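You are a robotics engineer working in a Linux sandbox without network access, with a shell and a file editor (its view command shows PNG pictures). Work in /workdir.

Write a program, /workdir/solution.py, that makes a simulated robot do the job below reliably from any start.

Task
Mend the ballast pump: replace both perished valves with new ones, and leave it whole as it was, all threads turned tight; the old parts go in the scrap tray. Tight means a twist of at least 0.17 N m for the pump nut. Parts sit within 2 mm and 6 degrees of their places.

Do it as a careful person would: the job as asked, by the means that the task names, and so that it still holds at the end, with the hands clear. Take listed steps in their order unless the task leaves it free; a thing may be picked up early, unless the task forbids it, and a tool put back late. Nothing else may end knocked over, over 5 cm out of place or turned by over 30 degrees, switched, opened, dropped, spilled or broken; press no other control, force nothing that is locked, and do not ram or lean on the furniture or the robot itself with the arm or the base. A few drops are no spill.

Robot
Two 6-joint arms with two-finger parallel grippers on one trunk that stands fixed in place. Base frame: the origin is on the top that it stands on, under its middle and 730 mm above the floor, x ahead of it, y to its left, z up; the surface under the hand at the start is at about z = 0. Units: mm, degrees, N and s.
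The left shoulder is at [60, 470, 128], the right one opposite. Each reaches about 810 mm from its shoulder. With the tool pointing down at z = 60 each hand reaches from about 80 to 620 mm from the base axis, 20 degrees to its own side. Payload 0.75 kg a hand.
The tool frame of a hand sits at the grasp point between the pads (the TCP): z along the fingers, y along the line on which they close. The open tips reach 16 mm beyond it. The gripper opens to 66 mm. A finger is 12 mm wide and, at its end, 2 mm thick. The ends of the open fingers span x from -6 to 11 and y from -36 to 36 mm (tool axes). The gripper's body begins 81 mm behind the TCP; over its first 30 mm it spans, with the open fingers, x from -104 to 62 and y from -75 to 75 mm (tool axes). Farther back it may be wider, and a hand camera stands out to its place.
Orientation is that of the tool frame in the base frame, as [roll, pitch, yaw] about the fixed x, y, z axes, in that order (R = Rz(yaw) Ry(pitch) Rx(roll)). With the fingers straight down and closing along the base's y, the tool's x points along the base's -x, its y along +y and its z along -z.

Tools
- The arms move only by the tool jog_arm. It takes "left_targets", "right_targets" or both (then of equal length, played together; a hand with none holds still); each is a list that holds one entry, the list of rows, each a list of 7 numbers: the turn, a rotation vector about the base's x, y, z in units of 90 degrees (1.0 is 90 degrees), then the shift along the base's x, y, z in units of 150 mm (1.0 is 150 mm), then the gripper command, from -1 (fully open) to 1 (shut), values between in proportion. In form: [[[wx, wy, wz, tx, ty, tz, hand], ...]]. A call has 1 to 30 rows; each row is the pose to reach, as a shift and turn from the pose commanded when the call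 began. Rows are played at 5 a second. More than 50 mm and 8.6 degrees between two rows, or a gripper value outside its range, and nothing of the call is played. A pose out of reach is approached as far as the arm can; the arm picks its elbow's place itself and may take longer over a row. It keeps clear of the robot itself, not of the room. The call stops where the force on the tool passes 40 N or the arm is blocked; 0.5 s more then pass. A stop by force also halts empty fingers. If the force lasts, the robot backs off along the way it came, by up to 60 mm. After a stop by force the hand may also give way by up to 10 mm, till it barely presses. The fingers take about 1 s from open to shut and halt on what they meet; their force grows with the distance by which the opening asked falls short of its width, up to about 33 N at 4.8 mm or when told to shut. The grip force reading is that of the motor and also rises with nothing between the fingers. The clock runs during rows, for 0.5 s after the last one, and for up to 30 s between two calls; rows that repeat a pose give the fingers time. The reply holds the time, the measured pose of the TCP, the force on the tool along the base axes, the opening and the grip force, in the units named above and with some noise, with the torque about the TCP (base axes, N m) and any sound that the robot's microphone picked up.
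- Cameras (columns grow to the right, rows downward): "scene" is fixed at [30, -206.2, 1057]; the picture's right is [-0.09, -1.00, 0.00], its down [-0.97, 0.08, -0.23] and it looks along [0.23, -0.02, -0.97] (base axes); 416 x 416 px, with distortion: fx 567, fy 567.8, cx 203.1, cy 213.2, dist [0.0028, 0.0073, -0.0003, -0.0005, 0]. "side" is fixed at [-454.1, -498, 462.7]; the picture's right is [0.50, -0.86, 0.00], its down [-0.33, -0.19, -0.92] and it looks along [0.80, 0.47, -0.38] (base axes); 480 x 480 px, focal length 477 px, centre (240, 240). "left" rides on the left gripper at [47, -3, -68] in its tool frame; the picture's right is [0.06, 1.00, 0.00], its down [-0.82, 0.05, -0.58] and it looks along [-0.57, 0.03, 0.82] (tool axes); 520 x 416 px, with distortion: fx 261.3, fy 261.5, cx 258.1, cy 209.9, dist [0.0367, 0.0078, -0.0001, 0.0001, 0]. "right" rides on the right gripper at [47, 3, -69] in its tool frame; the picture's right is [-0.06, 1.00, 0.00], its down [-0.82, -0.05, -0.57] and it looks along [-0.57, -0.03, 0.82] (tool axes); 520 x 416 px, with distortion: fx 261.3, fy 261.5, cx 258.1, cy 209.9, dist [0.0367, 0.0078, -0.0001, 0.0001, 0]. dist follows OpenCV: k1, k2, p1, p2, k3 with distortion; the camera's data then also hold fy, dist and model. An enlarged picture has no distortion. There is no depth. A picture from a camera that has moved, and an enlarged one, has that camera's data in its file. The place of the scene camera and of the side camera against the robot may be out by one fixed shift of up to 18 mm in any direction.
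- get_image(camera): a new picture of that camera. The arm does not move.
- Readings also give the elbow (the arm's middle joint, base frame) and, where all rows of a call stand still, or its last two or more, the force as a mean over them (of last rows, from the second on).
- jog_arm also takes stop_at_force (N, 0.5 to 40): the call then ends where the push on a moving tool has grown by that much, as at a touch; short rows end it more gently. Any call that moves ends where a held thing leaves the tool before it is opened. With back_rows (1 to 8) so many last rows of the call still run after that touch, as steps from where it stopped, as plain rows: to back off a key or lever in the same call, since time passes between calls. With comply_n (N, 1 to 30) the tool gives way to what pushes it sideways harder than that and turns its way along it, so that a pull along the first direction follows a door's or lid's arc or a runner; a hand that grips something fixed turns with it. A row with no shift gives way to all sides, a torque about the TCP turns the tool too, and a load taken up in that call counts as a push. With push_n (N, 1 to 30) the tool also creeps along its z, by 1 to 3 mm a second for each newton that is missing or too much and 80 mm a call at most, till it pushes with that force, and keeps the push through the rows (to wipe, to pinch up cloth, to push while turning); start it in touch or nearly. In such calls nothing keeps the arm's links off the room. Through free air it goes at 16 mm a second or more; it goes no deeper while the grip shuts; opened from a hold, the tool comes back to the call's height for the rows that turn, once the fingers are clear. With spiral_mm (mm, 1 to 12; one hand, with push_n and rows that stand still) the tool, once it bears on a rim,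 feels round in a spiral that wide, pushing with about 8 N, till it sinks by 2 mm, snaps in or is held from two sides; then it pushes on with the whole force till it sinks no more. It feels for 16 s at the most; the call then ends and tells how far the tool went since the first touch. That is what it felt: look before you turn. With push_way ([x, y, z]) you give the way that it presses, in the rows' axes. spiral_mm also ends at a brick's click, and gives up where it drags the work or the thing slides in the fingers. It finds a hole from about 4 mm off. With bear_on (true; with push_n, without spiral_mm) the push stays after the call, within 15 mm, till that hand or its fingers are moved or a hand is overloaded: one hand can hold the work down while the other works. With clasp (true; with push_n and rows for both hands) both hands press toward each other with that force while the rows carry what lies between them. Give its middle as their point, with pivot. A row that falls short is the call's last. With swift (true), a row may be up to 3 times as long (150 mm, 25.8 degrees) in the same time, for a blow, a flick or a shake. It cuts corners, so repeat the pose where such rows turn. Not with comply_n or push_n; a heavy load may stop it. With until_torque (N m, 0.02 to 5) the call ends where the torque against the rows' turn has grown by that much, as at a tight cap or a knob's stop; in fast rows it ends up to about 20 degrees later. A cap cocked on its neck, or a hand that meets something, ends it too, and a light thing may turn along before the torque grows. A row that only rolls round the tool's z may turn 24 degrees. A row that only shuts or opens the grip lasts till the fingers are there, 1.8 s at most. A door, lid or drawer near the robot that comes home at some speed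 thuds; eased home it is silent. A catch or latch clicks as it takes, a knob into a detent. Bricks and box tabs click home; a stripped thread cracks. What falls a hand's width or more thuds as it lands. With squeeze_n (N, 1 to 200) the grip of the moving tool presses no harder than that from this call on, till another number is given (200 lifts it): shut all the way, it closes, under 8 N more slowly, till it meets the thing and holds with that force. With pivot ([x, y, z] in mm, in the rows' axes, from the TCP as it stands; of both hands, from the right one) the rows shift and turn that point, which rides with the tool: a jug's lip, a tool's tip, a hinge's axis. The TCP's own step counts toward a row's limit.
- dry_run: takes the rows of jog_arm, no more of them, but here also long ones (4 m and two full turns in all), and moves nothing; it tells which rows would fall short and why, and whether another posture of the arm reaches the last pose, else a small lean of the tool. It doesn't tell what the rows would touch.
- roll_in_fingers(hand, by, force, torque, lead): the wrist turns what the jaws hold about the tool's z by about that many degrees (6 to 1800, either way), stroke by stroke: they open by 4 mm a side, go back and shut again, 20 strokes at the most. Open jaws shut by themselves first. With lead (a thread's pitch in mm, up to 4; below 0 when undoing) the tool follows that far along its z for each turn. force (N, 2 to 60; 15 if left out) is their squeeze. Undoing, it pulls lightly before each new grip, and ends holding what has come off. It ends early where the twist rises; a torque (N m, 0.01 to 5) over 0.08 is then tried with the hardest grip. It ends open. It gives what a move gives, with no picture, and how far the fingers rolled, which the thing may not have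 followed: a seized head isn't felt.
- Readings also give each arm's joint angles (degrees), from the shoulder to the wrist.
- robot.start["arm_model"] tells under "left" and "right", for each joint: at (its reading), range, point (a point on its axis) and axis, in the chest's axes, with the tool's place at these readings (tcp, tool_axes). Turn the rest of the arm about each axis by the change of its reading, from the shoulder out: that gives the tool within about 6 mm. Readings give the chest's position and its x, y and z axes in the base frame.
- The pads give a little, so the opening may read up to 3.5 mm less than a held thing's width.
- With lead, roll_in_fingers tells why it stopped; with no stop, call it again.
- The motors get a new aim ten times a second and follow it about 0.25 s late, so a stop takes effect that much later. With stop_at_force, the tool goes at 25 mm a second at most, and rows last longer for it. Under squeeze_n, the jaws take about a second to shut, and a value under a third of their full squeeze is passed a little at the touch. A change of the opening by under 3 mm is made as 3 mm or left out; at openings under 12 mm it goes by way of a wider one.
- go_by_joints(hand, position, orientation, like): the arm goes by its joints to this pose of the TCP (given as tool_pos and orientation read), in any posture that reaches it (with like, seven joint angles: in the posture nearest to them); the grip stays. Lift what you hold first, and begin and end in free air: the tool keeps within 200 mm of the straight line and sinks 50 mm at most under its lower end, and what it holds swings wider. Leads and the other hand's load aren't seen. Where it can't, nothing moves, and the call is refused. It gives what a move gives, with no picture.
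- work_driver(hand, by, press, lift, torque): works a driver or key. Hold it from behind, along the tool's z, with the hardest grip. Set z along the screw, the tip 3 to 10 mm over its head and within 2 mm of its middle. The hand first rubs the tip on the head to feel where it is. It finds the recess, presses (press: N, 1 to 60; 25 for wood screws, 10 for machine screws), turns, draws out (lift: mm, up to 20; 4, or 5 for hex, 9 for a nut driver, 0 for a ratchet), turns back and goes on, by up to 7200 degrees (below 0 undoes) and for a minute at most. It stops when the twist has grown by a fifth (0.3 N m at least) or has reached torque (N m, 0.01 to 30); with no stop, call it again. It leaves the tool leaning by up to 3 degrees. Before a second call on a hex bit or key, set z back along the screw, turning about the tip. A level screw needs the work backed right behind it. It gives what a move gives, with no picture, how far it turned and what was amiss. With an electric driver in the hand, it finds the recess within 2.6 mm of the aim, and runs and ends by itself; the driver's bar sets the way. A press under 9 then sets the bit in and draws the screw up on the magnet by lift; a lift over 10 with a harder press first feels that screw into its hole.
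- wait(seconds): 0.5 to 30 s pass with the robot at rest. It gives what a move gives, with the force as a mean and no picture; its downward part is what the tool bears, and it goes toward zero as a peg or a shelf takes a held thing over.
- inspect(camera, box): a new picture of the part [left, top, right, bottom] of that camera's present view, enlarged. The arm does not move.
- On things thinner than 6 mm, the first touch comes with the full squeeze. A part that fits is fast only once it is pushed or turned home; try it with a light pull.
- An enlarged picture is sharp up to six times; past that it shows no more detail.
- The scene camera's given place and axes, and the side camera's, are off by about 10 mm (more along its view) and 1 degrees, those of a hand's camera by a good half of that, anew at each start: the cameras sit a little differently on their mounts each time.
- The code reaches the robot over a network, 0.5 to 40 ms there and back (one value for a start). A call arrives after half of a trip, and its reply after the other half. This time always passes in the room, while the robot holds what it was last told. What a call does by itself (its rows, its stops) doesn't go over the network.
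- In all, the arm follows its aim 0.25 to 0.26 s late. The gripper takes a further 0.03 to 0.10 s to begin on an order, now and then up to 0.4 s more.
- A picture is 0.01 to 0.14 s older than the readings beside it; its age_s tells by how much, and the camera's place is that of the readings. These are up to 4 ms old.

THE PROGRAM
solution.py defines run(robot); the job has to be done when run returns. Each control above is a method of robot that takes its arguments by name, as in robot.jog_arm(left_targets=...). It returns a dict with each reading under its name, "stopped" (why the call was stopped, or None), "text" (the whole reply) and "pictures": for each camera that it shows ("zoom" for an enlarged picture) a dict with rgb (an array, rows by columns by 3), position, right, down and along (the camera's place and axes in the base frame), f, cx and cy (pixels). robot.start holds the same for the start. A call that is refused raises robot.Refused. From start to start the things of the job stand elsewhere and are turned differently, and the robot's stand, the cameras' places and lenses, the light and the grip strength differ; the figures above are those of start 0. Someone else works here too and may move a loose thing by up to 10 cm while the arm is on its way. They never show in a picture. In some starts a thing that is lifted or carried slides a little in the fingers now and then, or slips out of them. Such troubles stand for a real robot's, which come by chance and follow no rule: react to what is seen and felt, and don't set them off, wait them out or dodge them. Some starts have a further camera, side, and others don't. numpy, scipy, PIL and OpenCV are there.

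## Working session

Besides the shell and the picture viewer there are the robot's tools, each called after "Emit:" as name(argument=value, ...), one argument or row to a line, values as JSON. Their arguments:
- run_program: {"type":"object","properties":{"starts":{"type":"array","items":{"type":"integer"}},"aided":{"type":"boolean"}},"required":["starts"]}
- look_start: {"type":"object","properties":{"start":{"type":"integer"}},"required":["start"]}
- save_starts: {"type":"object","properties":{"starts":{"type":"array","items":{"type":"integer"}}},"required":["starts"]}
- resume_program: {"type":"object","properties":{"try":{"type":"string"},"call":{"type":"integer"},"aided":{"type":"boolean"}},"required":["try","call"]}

Start 0 reads:
time: 0.0
left_tool_pos: [300.2, 470.0, 326.6]
left_orientation: [179.9, -0.3, -179.9]
left_wrist_force: [-0.5, 0.5, 0.7]
left_moment: [0.05, 0.02, -0.03]
left_width: 66.0
left_gripper_force: 0.0
left_joint angles: [0.1, -19.3, 0.0, 90.7, -0.1, 108.9, 0.1]
left_elbow: [16.7, 470.2, 431.1]
right_tool_pos: [349.4, -450.2, 337.8]
right_orientation: [-179.8, -0.4, -179.9]
right_wrist_force: [-0.5, 0.8, -0.6]
right_moment: [-0.02, -0.02, 0.01]
right_width: 66.0
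right_gripper_force: 0.0
right_joint angles: [4.0, -9.3, 0.0, 79.1, -0.1, 110.7, 3.8]
right_elbow: [69.9, -469.1, 434.2]
chest position: [-0.1, -0.1, 127.9]
chest axes: [[1.0, 0.0004, 0.0], [-0.0004, 1.0, 0.0], [0.0, 0.0, 1.0]]
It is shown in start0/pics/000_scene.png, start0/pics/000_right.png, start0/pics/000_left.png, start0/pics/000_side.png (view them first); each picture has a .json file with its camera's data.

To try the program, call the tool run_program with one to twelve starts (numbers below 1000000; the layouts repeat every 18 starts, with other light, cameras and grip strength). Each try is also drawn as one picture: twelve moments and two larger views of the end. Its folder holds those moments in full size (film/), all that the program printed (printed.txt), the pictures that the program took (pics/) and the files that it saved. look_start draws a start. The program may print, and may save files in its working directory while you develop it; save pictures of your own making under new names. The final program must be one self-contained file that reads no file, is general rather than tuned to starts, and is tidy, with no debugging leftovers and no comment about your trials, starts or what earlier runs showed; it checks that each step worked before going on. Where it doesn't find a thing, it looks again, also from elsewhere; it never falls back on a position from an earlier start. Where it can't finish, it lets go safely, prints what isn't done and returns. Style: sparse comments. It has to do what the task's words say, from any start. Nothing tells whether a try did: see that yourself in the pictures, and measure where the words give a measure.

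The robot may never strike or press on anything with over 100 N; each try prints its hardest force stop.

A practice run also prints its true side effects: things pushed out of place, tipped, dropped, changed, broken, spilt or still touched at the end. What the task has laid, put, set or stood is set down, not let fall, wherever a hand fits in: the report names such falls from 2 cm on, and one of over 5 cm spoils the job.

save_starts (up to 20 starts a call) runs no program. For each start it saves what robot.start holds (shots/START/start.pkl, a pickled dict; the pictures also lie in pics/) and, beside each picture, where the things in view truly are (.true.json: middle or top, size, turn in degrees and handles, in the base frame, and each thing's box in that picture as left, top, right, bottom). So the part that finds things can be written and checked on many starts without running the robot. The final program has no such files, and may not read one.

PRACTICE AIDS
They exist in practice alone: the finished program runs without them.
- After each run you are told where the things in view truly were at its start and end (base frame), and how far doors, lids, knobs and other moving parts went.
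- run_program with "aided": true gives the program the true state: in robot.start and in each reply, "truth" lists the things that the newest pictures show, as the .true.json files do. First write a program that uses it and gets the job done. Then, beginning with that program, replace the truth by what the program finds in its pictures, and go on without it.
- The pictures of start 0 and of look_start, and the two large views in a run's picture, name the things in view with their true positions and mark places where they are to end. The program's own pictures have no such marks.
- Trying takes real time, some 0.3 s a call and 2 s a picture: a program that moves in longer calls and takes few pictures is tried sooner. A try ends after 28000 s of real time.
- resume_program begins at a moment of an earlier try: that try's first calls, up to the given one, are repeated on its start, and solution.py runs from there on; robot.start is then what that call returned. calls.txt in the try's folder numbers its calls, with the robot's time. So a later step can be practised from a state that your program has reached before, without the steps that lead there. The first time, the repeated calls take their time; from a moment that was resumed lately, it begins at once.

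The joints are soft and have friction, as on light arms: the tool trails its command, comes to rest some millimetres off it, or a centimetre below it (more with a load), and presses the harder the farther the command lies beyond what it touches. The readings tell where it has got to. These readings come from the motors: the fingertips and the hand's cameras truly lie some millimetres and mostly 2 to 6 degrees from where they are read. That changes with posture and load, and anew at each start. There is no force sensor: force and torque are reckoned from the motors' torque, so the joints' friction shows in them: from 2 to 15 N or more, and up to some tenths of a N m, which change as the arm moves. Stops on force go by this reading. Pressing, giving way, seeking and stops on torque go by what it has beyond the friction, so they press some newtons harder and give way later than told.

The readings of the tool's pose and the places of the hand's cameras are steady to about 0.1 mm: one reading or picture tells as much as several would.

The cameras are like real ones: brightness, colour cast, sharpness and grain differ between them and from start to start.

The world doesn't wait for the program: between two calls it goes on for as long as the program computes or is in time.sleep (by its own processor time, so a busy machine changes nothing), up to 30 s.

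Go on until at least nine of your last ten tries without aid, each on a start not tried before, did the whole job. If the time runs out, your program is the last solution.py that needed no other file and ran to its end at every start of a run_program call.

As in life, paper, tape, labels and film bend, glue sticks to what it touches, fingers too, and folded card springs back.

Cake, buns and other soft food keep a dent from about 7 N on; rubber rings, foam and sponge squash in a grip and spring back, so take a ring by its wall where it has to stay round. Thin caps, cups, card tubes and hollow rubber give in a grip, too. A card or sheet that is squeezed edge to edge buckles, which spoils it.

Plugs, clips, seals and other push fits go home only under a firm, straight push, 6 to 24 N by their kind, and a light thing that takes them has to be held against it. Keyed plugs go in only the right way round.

```bash
cd /workdir; ls -laR . | head -60; nproc; free -g; python3 -V; pip list 2>/dev/null
```

```text
.:
total 16
drwxr-xr-x  4 agent agent 4096 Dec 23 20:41 .
drwxr-xr-x 22 root  root  4096 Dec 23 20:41 ..
drwxr-xr-x  2 agent agent 4096 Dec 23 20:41 pics
drwxr-xr-x  3 agent agent 4096 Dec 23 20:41 start0

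./pics:
total 8
drwxr-xr-x 2 agent agent 4096 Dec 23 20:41 .
drwxr-xr-x 4 agent agent 4096 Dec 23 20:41 ..

./start0:
total 12
drwxr-xr-x 3 agent agent 4096 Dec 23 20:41 .
drwxr-xr-x 4 agent agent 4096 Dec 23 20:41 ..
drwxr-xr-x 2 agent agent 4096 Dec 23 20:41 pics

./start0/pics:
total 1124
drwxr-xr-x 2 agent agent   4096 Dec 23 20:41 .
drwxr-xr-x 3 agent agent   4096 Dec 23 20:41 ..
-rw-r--r-- 1 agent agent    270 Jan  1  1970 000_left.json
-rw-r--r-- 1 agent agent 241820 Jan  1  1970 000_left.png
-rw-r--r-- 1 agent agent    275 Jan  1  1970 000_right.json
-rw-r--r-- 1 agent agent 290303 Jan  1  1970 000_right.png
-rw-r--r-- 1 agent agent    275 Jan  1  1970 000_scene.json
-rw-r--r-- 1 agent agent 264825 Jan  1  1970 000_scene.png
-rw-r--r-- 1 agent agent    196 Jan  1  1970 000_side.json
-rw-r--r-- 1 agent agent 321296 Jan  1  1970 000_side.png
2
               total        used        free      shared  buff/cache   available
Mem:               3           0           3           0           0           3
Swap:              0           0           0
Python 3.13.15
```

View /workdir/start0/pics/000_scene.png

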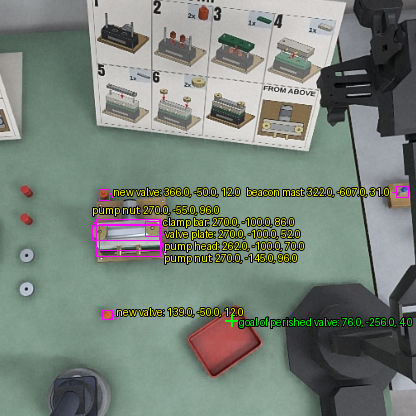

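View /workdir/start0/pics/000_right.png

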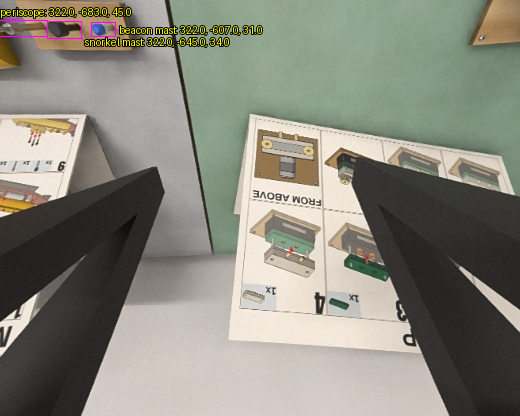

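View /workdir/start0/pics/000_left.png

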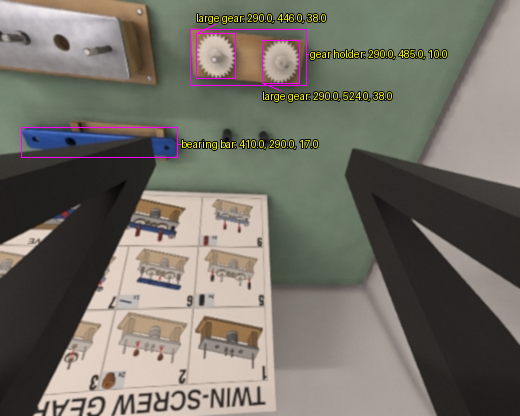

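View /workdir/start0/pics/000_side.png

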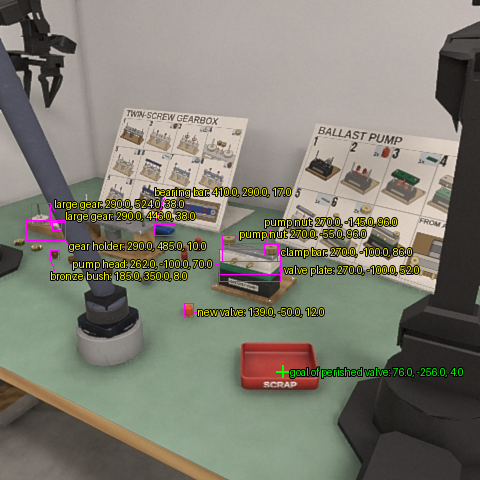

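Emit:
save_starts(
  starts=[0,1,2,3,4,5,6,7,8,9,10,11,12,13,14,15,16,17],
)

```text
shots/0: start.pkl, pics/000_scene.true.json, pics/000_right.true.json, pics/000_left.true.json, pics/000_side.true.json
shots/1: start.pkl, pics/000_scene.true.json, pics/000_right.true.json, pics/000_left.true.json, pics/000_side.true.json
shots/2: start.pkl, pics/000_scene.true.json, pics/000_right.true.json, pics/000_left.true.json, pics/000_side.true.json
shots/3: start.pkl, pics/000_scene.true.json, pics/000_right.true.json, pics/000_left.true.json, pics/000_side.true.json
shots/4: start.pkl, pics/000_scene.true.json, pics/000_right.true.json, pics/000_left.true.json, pics/000_side.true.json
shots/5: start.pkl, pics/000_scene.true.json, pics/000_right.true.json, pics/000_left.true.json, pics/000_side.true.json
shots/6: start.pkl, pics/000_scene.true.json, pics/000_right.true.json, pics/000_left.true.json, pics/000_side.true.json
shots/7: start.pkl, pics/000_scene.true.json, pics/000_right.true.json, pics/000_left.true.json, pics/000_side.true.json
shots/8: start.pkl, pics/000_scene.true.json, pics/000_right.true.json, pics/000_left.true.json, pics/000_side.true.json
shots/9: start.pkl, pics/000_scene.true.json, pics/000_right.true.json, pics/000_left.true.json, pics/000_side.true.json
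shots/10: start.pkl, pics/000_scene.true.json, pics/000_right.true.json, pics/000_left.true.json, pics/000_side.true.json
shots/11: start.pkl, pics/000_scene.true.json, pics/000_right.true.json, pics/000_left.true.json, pics/000_side.true.json
shots/12: start.pkl, pics/000_scene.true.json, pics/000_right.true.json, pics/000_left.true.json, pics/000_side.true.json
shots/13: start.pkl, pics/000_scene.true.json, pics/000_right.true.json, pics/000_left.true.json, pics/000_side.true.json
shots/14: start.pkl, pics/000_scene.true.json, pics/000_right.true.json, pics/000_left.true.json, pics/000_side.true.json
shots/15: start.pkl, pics/000_scene.true.json, pics/000_right.true.json, pics/000_left.true.json, pics/000_side.true.json
shots/16: start.pkl, pics/000_scene.true.json, pics/000_right.true.json, pics/000_left.true.json, pics/000_side.true.json
shots/17: start.pkl, pics/000_scene.true.json, pics/000_right.true.json, pics/000_left.true.json, pics/000_side.true.json
```

```bash
cd /workdir; cat shots/0/pics/000_scene.true.json; echo; cat shots/0/pics/000_side.true.json; echo; python3 -c "
import pickle, pprint
d=pickle.load(open('shots/0/start.pkl','rb'))
for k,v in d.items():
    if k=='pictures':
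        for c,p in v.items(): print(c,{a:(b if a!='rgb' else b.shape) for a,b in p.items()})
    else: print(k, ':', v)
"
python3 -c "
from PIL import Image
ims=[Image.open(f'shots/{i}/pics/000_scene.png') for i in range(18)]
for n,(a,b) in enumerate([(0,9),(9,18)]):
    W=Image.new('RGB',(416*3,416*3))
    for i,im in enumerate(ims[a:b]): W.paste(im,((i%3)*416,(i//3)*416))
    W.save(f'pics/scenes{n}.png')
"
```

```text
{"time_s": 0.0, "things": [{"name": "new valve", "centre": [366.0, -50.0, 12.0], "size": [16.0, 16.0, 23.0], "yaw": 24.0, "tilt": 0, "foot_top_z": [0.0, 23.0], "box": [99, 189, 109, 200]}, {"name": "new valve", "centre": [139.0, -50.0, 12.0], "size": [16.0, 16.0, 23.0], "yaw": 115.0, "tilt": 0, "foot_top_z": [0.0, 23.0], "box": [102, 310, 112, 319]}, {"name": "valve plate", "centre": [270.0, -100.0, 52.0], "size": [110.0, 42.0, 14.0], "yaw": -90.0, "tilt": 0, "foot_top_z": [45.0, 59.0], "box": [99, 224, 161, 250]}, {"name": "pump head", "centre": [262.0, -100.0, 70.0], "size": [110.0, 59.0, 22.0], "yaw": -90.0, "tilt": 0, "foot_top_z": [59.0, 81.0], "box": [96, 219, 160, 256]}, {"name": "clamp bar", "centre": [270.0, -100.0, 86.0], "size": [110.0, 20.0, 9.0], "yaw": -90.0, "tilt": 0, "foot_top_z": [81.0, 90.0], "box": [96, 225, 159, 240]}, {"name": "pump nut", "centre": [270.0, -55.0, 96.0], "size": [25.0, 25.0, 13.0], "yaw": -90.0, "tilt": 0, "foot_top_z": [90.0, 103.0], "box": [92, 225, 107, 240]}, {"name": "pump nut", "centre": [270.0, -145.0, 96.0], "size": [25.0, 25.0, 13.0], "yaw": -90.0, "tilt": 0, "foot_top_z": [90.0, 103.0], "box": [145, 221, 160, 236]}, {"name": "scrap tray", "top": [76.0, -256.0, 4.0], "size": [96.0, 72.0], "yaw": 120.0}, {"name": "large gear", "centre": [290.0, 446.0, 38.0], "size": [45.0, 45.0, 64.0], "yaw": -90.0, "tilt":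 0, "foot_top_z": [6.0, 70.0]}, {"name": "large gear", "centre": [290.0, 524.0, 38.0], "size": [45.0, 45.0, 64.0], "yaw": -90.0, "tilt": 0, "foot_top_z": [6.0, 70.0]}, {"name": "gear holder", "centre": [290.0, 485.0, 10.0], "size": [136.0, 48.0, 20.0], "yaw": -90.0, "tilt": 0, "foot_top_z": [0.0, 20.0]}, {"name": "beacon mast", "centre": [322.0, -607.0, 31.0], "size": [11.0, 11.0, 54.0], "yaw": -90.0, "tilt": 0, "foot_top_z": [4.0, 58.0], "box": [396, 186, 408, 197]}, {"name": "snorkel mast", "centre": [322.0, -645.0, 34.0], "size": [13.0, 13.0, 60.0], "yaw": -90.0, "tilt": 0, "foot_top_z": [4.0, 64.0]}, {"name": "bronze bush", "centre": [185.0, 350.0, 8.0], "size": [17.0, 17.0, 15.0], "yaw": -90.0, "tilt": 0, "foot_top_z": [0.0, 15.0]}, {"name": "periscope", "centre": [322.0, -683.0, 45.0], "size": [9.0, 9.0, 82.0], "yaw": -90.0, "tilt": 0, "foot_top_z": [4.0, 86.0]}, {"name": "bearing bar", "centre": [410.0, 290.0, 17.0], "size": [194.0, 26.0, 8.0], "yaw": -90.0, "tilt": 0, "foot_top_z": [13.0, 21.0]}]}
{"time_s": 0.0, "things": [{"name": "new valve", "centre": [366.0, -50.0, 12.0], "size": [16.0, 16.0, 23.0], "yaw": 24.0, "tilt": 0, "foot_top_z": [0.0, 23.0]}, {"name": "new valve", "centre": [139.0, -50.0, 12.0], "size": [16.0, 16.0, 23.0], "yaw": 115.0, "tilt": 0, "foot_top_z": [0.0, 23.0], "box": [184, 303, 193, 317]}, {"name": "valve plate", "centre": [270.0, -100.0, 52.0], "size": [110.0, 42.0, 14.0], "yaw": -90.0, "tilt": 0, "foot_top_z": [45.0, 59.0], "box": [219, 261, 280, 281]}, {"name": "pump head", "centre": [262.0, -100.0, 70.0], "size": [110.0, 59.0, 22.0], "yaw": -90.0, "tilt": 0, "foot_top_z": [59.0, 81.0], "box": [219, 249, 280, 274]}, {"name": "clamp bar", "centre": [270.0, -100.0, 86.0], "size": [110.0, 20.0, 9.0], "yaw": -90.0, "tilt": 0, "foot_top_z":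 [81.0, 90.0], "box": [222, 243, 277, 261]}, {"name": "pump nut", "centre": [270.0, -55.0, 96.0], "size": [25.0, 25.0, 13.0], "yaw": -90.0, "tilt": 0, "foot_top_z": [90.0, 103.0], "box": [222, 235, 235, 245]}, {"name": "pump nut", "centre": [270.0, -145.0, 96.0], "size": [25.0, 25.0, 13.0], "yaw": -90.0, "tilt": 0, "foot_top_z": [90.0, 103.0], "box": [264, 244, 278, 255]}, {"name": "scrap tray", "top": [76.0, -256.0, 4.0], "size": [96.0, 72.0], "yaw": 120.0}, {"name": "large gear", "centre": [290.0, 446.0, 38.0], "size": [45.0, 45.0, 64.0], "yaw": -90.0, "tilt": 0, "foot_top_z": [6.0, 70.0], "box": [52, 222, 61, 230]}, {"name": "large gear", "centre": [290.0, 524.0, 38.0], "size": [45.0, 45.0, 64.0], "yaw": -90.0, "tilt": 0, "foot_top_z": [6.0, 70.0], "box": [31, 203, 50, 225]}, {"name": "gear holder", "centre": [290.0, 485.0, 10.0], "size": [136.0, 48.0, 20.0], "yaw": -90.0, "tilt": 0, "foot_top_z": [0.0, 20.0], "box": [26, 220, 65, 240]}, {"name": "beacon mast", "centre": [322.0, -607.0, 31.0], "size": [11.0, 11.0, 54.0], "yaw": -90.0, "tilt": 0, "foot_top_z": [4.0, 58.0]}, {"name": "snorkel mast", "centre": [322.0, -645.0, 34.0], "size": [13.0, 13.0, 60.0], "yaw": -90.0, "tilt": 0, "foot_top_z": [4.0, 64.0]}, {"name": "bronze bush", "centre": [185.0, 350.0, 8.0], "size": [17.0, 17.0, 15.0], "yaw": -90.0, "tilt": 0, "foot_top_z": [0.0, 15.0], "box": [50, 250, 59, 259]}, {"name": "periscope", "centre": [322.0, -683.0, 45.0], "size": [9.0, 9.0, 82.0], "yaw": -90.0, "tilt": 0, "foot_top_z": [4.0, 86.0]}, {"name": "bearing bar", "centre": [410.0, 290.0, 17.0], "size": [194.0, 26.0, 8.0], "yaw": -90.0, "tilt": 0, "foot_top_z": [13.0, 21.0], "box": [154, 224, 175, 235]}]}
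stopped : None
text : time: 0.0
left_tool_pos: [300.2, 470.0, 326.6]
left_orientation: [179.9, -0.3, -179.9]
left_wrist_force: [-0.5, 0.5, 0.7]
left_moment: [0.05, 0.02, -0.03]
left_width: 66.0
left_gripper_force: 0.0
left_joint angles: [0.1, -19.3, 0.0, 90.7, -0.1, 108.9, 0.1]
left_elbow: [16.7, 470.2, 431.1]
right_tool_pos: [349.4, -450.2, 337.8]
right_orientation: [-179.8, -0.4, -179.9]
right_wrist_force: [-0.5, 0.8, -0.6]
right_moment: [-0.02, -0.02, 0.01]
right_width: 66.0
right_gripper_force: 0.0
right_joint angles: [4.0, -9.3, 0.0, 79.1, -0.1, 110.7, 3.8]
right_elbow: [69.9, -469.1, 434.2]
chest position: [-0.1, -0.1, 127.9]
chest axes: [[1.0, 0.0004, 0.0], [-0.0004, 1.0, 0.0], [0.0, 0.0, 1.0]]
time : 0.0
left_tool_pos : [300.2, 470.0, 326.6]
left_orientation : [179.9, -0.3, -179.9]
left_wrist_force : [-0.5, 0.5, 0.7]
left_moment : [0.05, 0.02, -0.03]
left_width : 66.0
left_gripper_force : 0.0
left_joint angles : [0.1, -19.3, 0.0, 90.7, -0.1, 108.9, 0.1]
left_elbow : [16.7, 470.2, 431.1]
right_tool_pos : [349.4, -450.2, 337.8]
right_orientation : [-179.8, -0.4, -179.9]
right_wrist_force : [-0.5, 0.8, -0.6]
right_moment : [-0.02, -0.02, 0.01]
right_width : 66.0
right_gripper_force : 0.0
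right_joint angles : [4.0, -9.3, 0.0, 79.1, -0.1, 110.7, 3.8]
right_elbow : [69.9, -469.1, 434.2]
chest position : [-0.1, -0.1, 127.9]
chest axes : [[1.0, 0.0004, 0.0], [-0.0004, 1.0, 0.0], [0.0, 0.0, 1.0]]
scene {'position': array([  30. , -206.2, 1057. ]), 'right': array([-0.0868, -0.9962,  0.    ]), 'down': array([-0.9688,  0.0844, -0.2329]), 'along': array([ 0.232 , -0.0202, -0.9725]), 'f': 567.0, 'cx': 203.1, 'cy': 213.2, 'fy': 567.8, 'dist': array([ 0.0028,  0.0073, -0.0003, -0.0005,  0.    ]), 'model': 'radial', 'age_s': 0.025, 'rgb': (416, 416, 3)}
right {'position': array([ 302.7, -447. ,  405.4]), 'right': array([ 0.0589,  0.9983, -0.0026]), 'down': array([ 0.8209, -0.0469,  0.5691]), 'along': array([ 0.568 , -0.0357, -0.8222]), 'f': 261.3, 'cx': 258.1, 'cy': 209.9, 'fy': 261.5, 'dist': array([ 0.0367,  0.0078, -0.0001,  0.0001,  0.    ]), 'model': 'radial', 'age_s': 0.029, 'rgb': (416, 520, 3)}
left {'position': array([253.4, 466.9, 394.6]), 'right': array([-0.0619,  0.9981,  0.0021]), 'down': array([0.8193, 0.0497, 0.5712]), 'along': array([ 0.57  ,  0.037 , -0.8208]), 'f': 261.3, 'cx': 258.1, 'cy': 209.9, 'fy': 261.5, 'dist': array([ 0.0367,  0.0078, -0.0001,  0.0001,  0.    ]), 'model': 'radial', 'age_s': 0.031, 'rgb': (416, 520, 3)}
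side {'position': array([-454.1, -498. ,  462.7]), 'right': array([ 0.5042, -0.8636,  0.    ]), 'down': array([-0.3322, -0.194 , -0.9231]), 'along': array([ 0.7971,  0.4654, -0.3847]), 'f': 476.8, 'cx': 240.0, 'cy': 240.0, 'age_s': 0.033, 'rgb': (480, 480, 3)}
arm_model : {'left': {'at': [0.1, -19.31, 0.0, 90.74, -0.07, 108.9, 0.14], 'range': [[-175.0, 175.0], [-104.0, 70.0], [0.0, 0.0], [2.0, 178.0], [-175.0, 175.0], [-105.0, 126.0], [-175.0, 175.0]], 'point': [[60.0, 470.0, -48.0], [60.0, 470.0, 0.0], [60.0, 470.0, 0.0], [17.0, 470.1, 302.9], [206.6, 469.7, 366.6], [301.4, 469.6, 398.4], [300.8, 469.7, 293.7]], 'axis': [[0.0, 0.0, -1.0], [0.0018, 1.0, 0.0], [0.0, 0.0, 0.0], [0.0018, 1.0, 0.0], [-0.9479, 0.0017, -0.3185], [0.0015, 1.0, 0.0011], [0.0057, -0.0011, 1.0]], 'slides': [False, False, False, False, False, False, False], 'tcp': [300.3, 469.8, 198.7], 'tool_axes': [[-1.0, -0.0018, 0.0049], [-0.0018, 1.0, 0.0011], [-0.0049, 0.0011, -1.0]]}, 'right': {'at': [3.96, -9.32, 0.0, 79.09, -0.13, 110.71, 3.83], 'range': [[-175.0, 175.0], [-104.0, 70.0], [0.0, 0.0], [2.0, 178.0], [-175.0, 175.0], [-105.0, 126.0], [-175.0, 175.0]], 'point': [[60.0, -470.0, -48.0], [60.0, -470.0, 0.0], [60.0, -470.0, 0.0], [70.1, -469.3, 305.7], [257.4, -456.3, 374.9], [351.0, -449.9, 409.5], [350.1, -450.2, 304.7]], 'axis': [[0.0, 0.0, 1.0], [-0.069, 0.9976, 0.0], [0.0, 0.0, 0.0], [-0.069, 0.9976, 0.0], [0.936, 0.0648, 0.3459], [-0.0682, 0.9977, -0.0021], [-0.0081, -0.0027, -1.0]], 'slides': [False, False, False, False, False, False, False], 'tcp': [349.4, -450.4, 209.7], 'tool_axes': [[-1.0, -0.0006, 0.0073], [-0.0006, 1.0, -0.0027], [-0.0073, -0.0027, -1.0]]}}
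```

View /workdir/pics/scenes0.png

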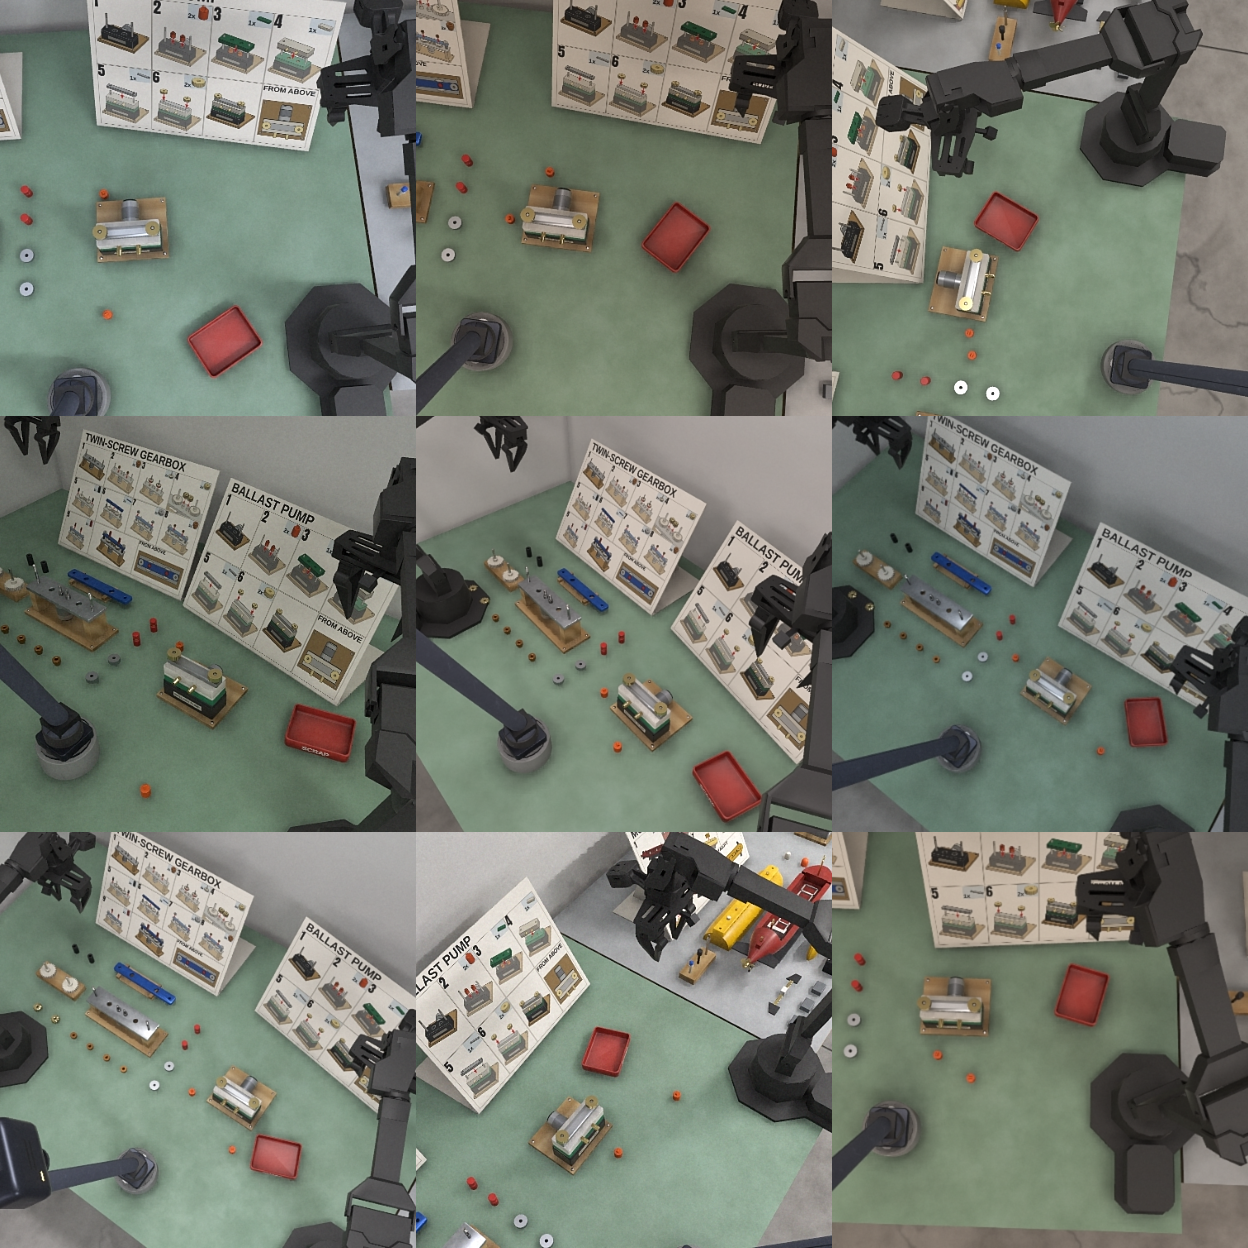

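View /workdir/pics/scenes1.png

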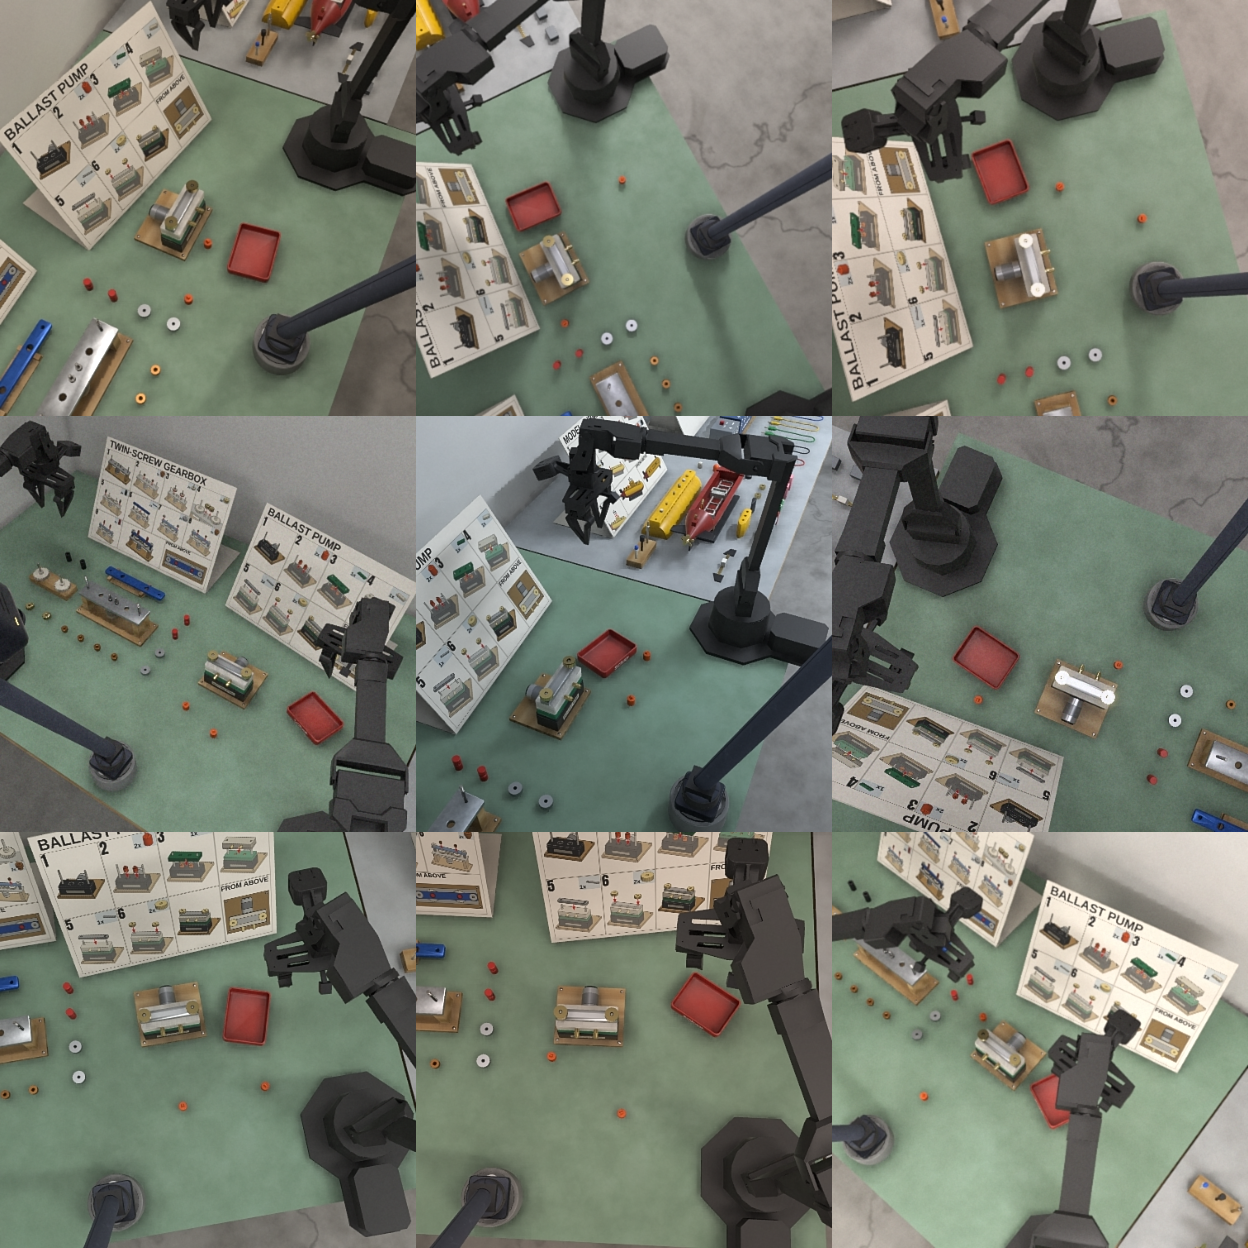

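```bash
cd /workdir; python3 -c "
import json,pickle,numpy as np
for i in range(18):
    t=json.load(open(f'shots/{i}/pics/000_scene.true.json'))['things']
    d=pickle.load(open(f'shots/{i}/start.pkl','rb'))
    s=''
    for x in t:
        if x['name'] in ('new valve','valve plate','scrap tray'):
            s+=f\" {x['name'][:7]} {x.get('centre',x.get('top'))} {x['yaw']} {x['size'] if x['name']!='new valve' else ''}|\"
    print(i,s)
    print('    ',list(d['pictures']), d['right_tool_pos'], d['left_tool_pos'], d['arm_model']['right']['point'][1], d['arm_model']['left']['point'][1], d['chest position'], d['pictures']['scene']['position'], d['pictures']['scene']['f'], d['pictures']['right']['f'], d['pictures']['right']['dist'])
"
python3 -c "
import json
names=set()
for i in range(18):
  for c in ['scene','side','left','right']:
    for x in json.load(open(f'shots/{i}/pics/000_{c}.true.json'))['things']: names.add((x['name'],tuple(x['size'])))
for n in sorted(names): print(n)
"
```

```text
0  new val [366.0, -50.0, 12.0] 24.0 | new val [139.0, -50.0, 12.0] 115.0 | valve p [270.0, -100.0, 52.0] -90.0 [110.0, 42.0, 14.0]| scrap t [76.0, -256.0, 4.0] 120.0 [96.0, 72.0]|
     ['scene', 'right', 'left', 'side'] [349.4, -450.2, 337.8] [300.2, 470.0, 326.6] [60.0, -470.0, 0.0] [60.0, 470.0, 0.0] [-0.1, -0.1, 127.9] [  30.  -206.2 1057. ] 567.0 261.3 [ 0.0367  0.0078 -0.0001  0.0001  0.    ]
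1  new val [330.0, -65.0, 12.0] 74.0 | new val [228.0, -6.0, 12.0] 23.0 | valve p [220.0, -100.0, 52.0] -90.0 [110.0, 42.0, 14.0]| scrap t [234.0, -320.0, 4.0] 149.0 [96.0, 72.0]| scrap t [234.0, -320.0, 11.0] -31.0 [110.0, 85.0, 22.0]|
     ['scene', 'right', 'left', 'side'] [391.2, -418.6, 258.7] [396.5, 469.8, 254.3] [60.0, -470.0, 0.0] [60.0, 470.0, 0.0] [-0.0, -0.0, 128.1] [  -3.3 -247.4 1063.9] 567.0 261.3 [ 0.0367  0.0078 -0.0001  0.0001  0.    ]
2  new val [312.0, -7.0, 12.0] -90.0 | new val [298.0, 33.0, 12.0] -105.0 | valve p [320.0, -100.0, 52.0] -90.0 [110.0, 42.0, 14.0]| scrap t [284.0, -240.0, 4.0] -20.0 [96.0, 72.0]| scrap t [284.0, -240.0, 11.0] 160.0 [110.0, 85.0, 22.0]|
     ['scene', 'right', 'left', 'side'] [354.3, -288.5, 258.4] [396.2, 469.6, 254.2] [60.0, -470.0, 0.0] [60.0, 470.0, 0.0] [0.0, 0.0, 127.8] [ 201.8   23.8 1143.6] 567.0 261.3 [ 0.0367  0.0078 -0.0001  0.0001  0.    ]
3  new val [314.0, 11.0, 12.0] 38.0 | new val [20.0, -153.0, 12.0] 155.0 | valve p [220.0, -100.0, 52.0] -90.0 [110.0, 42.0, 14.0]| scrap t [286.0, -325.0, 4.0] 106.0 [96.0, 72.0]| scrap t [286.0, -325.0, 11.0] -74.0 [110.0, 85.0, 22.0]|
     ['scene', 'right', 'left', 'side'] [286.1, -361.8, 289.1] [396.8, 469.7, 283.5] [60.0, -470.0, 0.0] [60.0, 470.0, 0.0] [0.0, 0.0, 127.9] [-286.9 -499.9  746.2] 513.5 261.3 [ 0.0367  0.0078 -0.0001  0.0001  0.    ]
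4  new val [200.0, 1.0, 12.0] -15.0 | new val [138.0, -116.0, 12.0] 81.0 | valve p [220.0, -100.0, 52.0] -90.0 [110.0, 42.0, 14.0]| scrap t [241.0, -308.0, 4.0] 76.0 [96.0, 72.0]| scrap t [241.0, -308.0, 11.0] -104.0 [110.0, 85.0, 22.0]|
     ['scene', 'right', 'left', 'side'] [287.5, -305.0, 336.3] [300.6, 469.6, 326.1] [60.0, -470.0, 0.0] [60.0, 470.0, 0.0] [0.1, -0.0, 128.1] [-148.5 -452.8  848.3] 461.7 261.3 [ 0.0367  0.0078 -0.0001  0.0001  0.    ]
5  new val [252.0, 28.0, 12.0] 114.0 | new val [184.0, -264.0, 12.0] 17.0 | valve p [220.0, -100.0, 52.0] -90.0 [110.0, 42.0, 14.0]| scrap t [300.0, -314.0, 4.0] -142.0 [96.0, 72.0]| scrap t [300.0, -314.0, 11.0] 38.0 [110.0, 85.0, 22.0]|
     ['scene', 'right', 'left', 'side'] [295.5, -349.2, 301.6] [397.1, 469.9, 297.4] [60.0, -470.0, 0.0] [60.0, 470.0, 0.0] [0.1, -0.0, 127.8] [ -18.4 -236.9 1048. ] 442.3 261.3 [ 0.0367  0.0078 -0.0001  0.0001  0.    ]
6  new val [234.0, 8.0, 12.0] -130.0 | new val [171.0, -154.0, 12.0] -55.0 | valve p [270.0, -100.0, 52.0] -90.0 [110.0, 42.0, 14.0]| scrap t [215.0, -248.0, 4.0] 112.0 [96.0, 72.0]| scrap t [215.0, -248.0, 11.0] -68.0 [110.0, 85.0, 22.0]|
     ['scene', 'right', 'left', 'side'] [402.4, -345.9, 257.8] [396.7, 470.4, 252.5] [60.0, -470.0, 0.0] [60.0, 470.0, 0.0] [-0.1, 0.0, 128.1] [-106.9 -299.5 1350.8] 567.0 261.3 [ 0.0367  0.0078 -0.0001  0.0001  0.    ]
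7  new val [240.0, -121.0, 12.0] 96.0 | new val [215.0, -300.0, 12.0] 86.0 | valve p [320.0, -100.0, 52.0] -90.0 [110.0, 42.0, 14.0]| scrap t [403.0, -303.0, 4.0] 110.0 [96.0, 72.0]| scrap t [403.0, -303.0, 11.0] -70.0 [110.0, 85.0, 22.0]|
     ['scene', 'right', 'left', 'side'] [332.7, -398.0, 313.6] [300.0, 470.1, 309.5] [60.0, -470.0, 0.0] [60.0, 470.0, 0.0] [0.1, 0.2, 127.9] [ -34.5  255.6 1072. ] 567.0 261.3 [ 0.0367  0.0078 -0.0001  0.0001  0.    ]
8  new val [144.0, -72.0, 12.0] 166.0 | new val [102.0, -138.0, 12.0] 94.0 | valve p [220.0, -100.0, 52.0] -90.0 [110.0, 42.0, 14.0]| scrap t [275.0, -347.0, 4.0] 165.0 [96.0, 72.0]| scrap t [275.0, -347.0, 11.0] -15.0 [110.0, 85.0, 22.0]|
     ['scene', 'right', 'left', 'side'] [257.1, -368.4, 362.9] [299.9, 470.1, 326.5] [60.0, -470.0, 0.0] [60.0, 470.0, 0.0] [-0.0, -0.2, 128.0] [ -69.  -232.4 1087.6] 567.0 261.3 [ 0.0367  0.0078 -0.0001  0.0001  0.    ]
9  new val [192.0, -11.0, 12.0] -16.0 | new val [209.0, -135.0, 12.0] 152.0 | valve p [270.0, -150.0, 52.0] -90.0 [110.0, 42.0, 14.0]| scrap t [117.0, -156.0, 4.0] 99.0 [96.0, 72.0]|
     ['scene', 'right', 'left', 'side'] [327.4, -369.1, 324.6] [300.4, 469.9, 321.5] [60.0, -470.0, 0.0] [60.0, 470.0, 0.0] [0.1, 0.0, 128.1] [ -16.8  321.6 1040.1] 567.0 261.3 [ 0.0367  0.0078 -0.0001  0.0001  0.    ]
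10  new val [111.0, -211.0, 12.0] 58.0 | new val [376.0, 23.0, 12.0] -164.0 | valve p [320.0, -100.0, 52.0] -90.0 [110.0, 42.0, 14.0]| scrap t [324.0, -249.0, 4.0] 176.0 [96.0, 72.0]| scrap t [324.0, -249.0, 11.0] -4.0 [110.0, 85.0, 22.0]|
     ['scene', 'right', 'left', 'side'] [354.1, -383.3, 258.5] [395.9, 470.5, 253.0] [60.0, -470.0, 0.0] [60.0, 470.0, 0.0] [0.0, 0.1, 128.0] [ 231.1   30.7 1118.2] 476.6 261.3 [ 0.0367  0.0078 -0.0001  0.0001  0.    ]
11  new val [131.0, -236.0, 12.0] 31.0 | new val [-10.0, -136.0, 12.0] -104.0 | valve p [220.0, -100.0, 52.0] -90.0 [110.0, 42.0, 14.0]| scrap t [238.0, -293.0, 4.0] 97.0 [96.0, 72.0]| scrap t [238.0, -293.0, 11.0] -83.0 [110.0, 85.0, 22.0]|
     ['scene', 'right', 'left', 'side'] [286.0, -305.3, 318.7] [300.0, 469.7, 315.1] [60.0, -470.0, 0.0] [60.0, 470.0, 0.0] [-0.0, -0.1, 128.0] [ 189.7  -87.1 1103.6] 564.7 261.3 [ 0.0367  0.0078 -0.0001  0.0001  0.    ]
12  new val [190.0, -140.0, 12.0] -37.0 | new val [216.0, -46.0, 12.0] -177.0 | valve p [320.0, -100.0, 52.0] -90.0 [110.0, 42.0, 14.0]| scrap t [351.0, -317.0, 4.0] 67.0 [96.0, 72.0]| scrap t [351.0, -317.0, 11.0] -113.0 [110.0, 85.0, 22.0]|
     ['scene', 'right', 'left', 'side'] [319.4, -361.4, 258.8] [396.5, 470.4, 252.6] [60.0, -470.0, 0.0] [60.0, 470.0, 0.0] [0.1, -0.2, 128.0] [-351.3 -457.3 1204.4] 567.0 261.3 [ 0.0367  0.0078 -0.0001  0.0001  0.    ]
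13  new val [217.0, -302.0, 12.0] -103.0 | new val [200.0, -173.0, 12.0] 131.0 | valve p [320.0, -100.0, 52.0] -90.0 [110.0, 42.0, 14.0]| scrap t [299.0, -272.0, 4.0] 73.0 [96.0, 72.0]| scrap t [299.0, -272.0, 11.0] -107.0 [110.0, 85.0, 22.0]|
     ['scene', 'right', 'left', 'side'] [373.7, -363.8, 258.2] [396.1, 470.8, 254.4] [60.0, -470.0, 0.0] [60.0, 470.0, 0.0] [0.1, 0.1, 127.9] [-76.7 502.9 920.9] 567.0 261.3 [ 0.0367  0.0078 -0.0001  0.0001  0.    ]
14  new val [150.0, -49.0, 12.0] -178.0 | new val [322.0, -277.0, 12.0] -178.0 | valve p [220.0, -100.0, 52.0] -90.0 [110.0, 42.0, 14.0]| scrap t [240.0, -296.0, 4.0] 79.0 [96.0, 72.0]| scrap t [240.0, -296.0, 11.0] -101.0 [110.0, 85.0, 22.0]|
     ['scene', 'right', 'left', 'side'] [304.0, -409.4, 344.3] [300.3, 470.0, 326.0] [60.0, -470.0, 0.0] [60.0, 470.0, 0.0] [-0.2, -0.1, 128.0] [ 258.1 -199.4 1124.1] 565.1 261.3 [ 0.0367  0.0078 -0.0001  0.0001  0.    ]
15  new val [166.0, -310.0, 12.0] 33.0 | new val [155.0, -146.0, 12.0] -2.0 | valve p [320.0, -150.0, 52.0] -90.0 [110.0, 42.0, 14.0]| scrap t [311.0, -301.0, 4.0] -17.0 [96.0, 72.0]| scrap t [311.0, -301.0, 11.0] 163.0 [110.0, 85.0, 22.0]|
     ['scene', 'right', 'left', 'side'] [289.2, -377.2, 259.5] [396.3, 470.9, 254.3] [60.0, -470.0, 0.0] [60.0, 470.0, 0.0] [-0.1, 0.1, 127.8] [  16.8 -172.5 1075.4] 545.4 261.3 [ 0.0367  0.0078 -0.0001  0.0001  0.    ]
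16  new val [259.0, -83.0, 12.0] 80.0 | new val [159.0, -220.0, 12.0] -63.0 | valve p [320.0, -150.0, 52.0] -90.0 [110.0, 42.0, 14.0]| scrap t [375.0, -371.0, 4.0] 57.0 [96.0, 72.0]| scrap t [375.0, -371.0, 11.0] -123.0 [110.0, 85.0, 22.0]|
     ['scene', 'right', 'left', 'side'] [327.6, -357.9, 335.3] [300.4, 470.6, 326.2] [60.0, -470.0, 0.0] [60.0, 470.0, 0.0] [0.0, 0.0, 128.0] [  23.  -231.  1088.2] 567.0 261.3 [ 0.0367  0.0078 -0.0001  0.0001  0.    ]
17  new val [377.0, 7.0, 12.0] -167.0 | new val [147.0, -21.0, 12.0] 47.0 | valve p [320.0, -100.0, 52.0] -90.0 [110.0, 42.0, 14.0]| scrap t [330.0, -255.0, 4.0] 66.0 [96.0, 72.0]| scrap t [330.0, -255.0, 11.0] -114.0 [110.0, 85.0, 22.0]|
     ['scene', 'right', 'left', 'side'] [316.6, -320.0, 258.5] [349.4, 60.7, 255.8] [60.0, -470.0, 0.0] [60.0, 470.0, 0.0] [0.0, 0.0, 128.1] [  29.7 -433.2 1250. ] 567.0 261.3 [ 0.0367  0.0078 -0.0001  0.0001  0.    ]
('bar rest', (124.0, 48.0, 13.0))
('beacon mast', (11.0, 11.0, 54.0))
('bearing bar', (194.0, 26.0, 8.0))
('bronze bush', (17.0, 17.0, 15.0))
('clamp bar', (110.0, 20.0, 9.0))
('drive joint', (15.0, 15.0, 30.0))
('gear holder', (136.0, 48.0, 20.0))
('gearbox nut', (25.0, 25.0, 13.0))
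('large gear', (45.0, 45.0, 64.0))
('leaflet', (420.0, 193.0, 265.0))
('new valve', (16.0, 16.0, 23.0))
('periscope', (9.0, 9.0, 82.0))
('pump head', (110.0, 59.0, 22.0))
('pump nut', (25.0, 25.0, 13.0))
('scrap tray', (96.0, 72.0))
('scrap tray', (110.0, 85.0, 22.0))
('snorkel mast', (13.0, 13.0, 60.0))
('valve plate', (110.0, 42.0, 14.0))
```

Emit:
look_start(
  start=17,
)

```text
time: 0.0
left_tool_pos: [349.4, 60.7, 255.8]
left_orientation: [179.3, -0.5, 179.9]
left_wrist_force: [-1.8, 0.4, -0.8]
left_moment: [0.01, -0.01, -0.03]
left_width: 66.0
left_gripper_force: 0.0
left_joint angles: [54.7, 38.8, 0.0, 25.4, 0.0, 116.7, 54.6]
left_elbow: [195.0, 278.8, 325.1]
right_tool_pos: [316.6, -320.0, 258.5]
right_orientation: [-179.7, -0.5, -179.9]
right_wrist_force: [0.4, 0.3, 0.1]
right_moment: [-0.01, 0.0, -0.02]
right_width: 66.0
right_gripper_force: 0.0
right_joint angles: [30.3, -11.3, 0.0, 96.6, 0.0, 95.2, 30.2]
right_elbow: [59.9, -470.0, 434.1]
chest position: [0.0, 0.0, 128.1]
chest axes: [[1.0, 0.0004, 0.0], [-0.0004, 1.0, 0.0], [0.0, 0.0, 1.0]]
pictures: runs/002_start17/pics/000_scene.png, runs/002_start17/pics/000_right.png, runs/002_start17/pics/000_left.png, runs/002_start17/pics/000_side.png
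```

```bash
cd /workdir; cat > solution.py <<'EOF'
def run(robot):
    import json
    print(robot.start.get('truth'))
    for cam, box in [('scene',[90,0,220,130]),('scene',[200,10,330,140]),('scene',[85,180,175,270]),('side',[205,220,305,320]),('side',[290,120,480,310])]:
        r = robot.inspect(camera=cam, box=box)
        print(r['text'])
        print({k:(v if k!='rgb' else v.shape) for k,v in r['pictures']['zoom'].items()})
    r = robot.jog_arm(right_targets=[[[0,0,0,-0.2,0.2,0,-1],[0,0,0,-0.4,0.4,0,-1]]])
    print(r['text']); print(r.keys()); print(r['pictures'].keys())
    print(r.get('truth'))
    r = robot.get_image(camera='right')
    print(r['text']); print(r.keys()); print(r['pictures'].keys())
    r = robot.wait(seconds=0.5)
    print(r['text']); print(r.keys())
    r = robot.dry_run(right_targets=[[[0,0,0,-0.2,0.2,0,-1],[0,0,0,-0.4,4,0,-1]]])
    print(r['text']); print(r.keys())
    import os, sys
    print(os.getcwd(), sys.version, os.listdir('.'))
EOF
```

```text
(no output)
```

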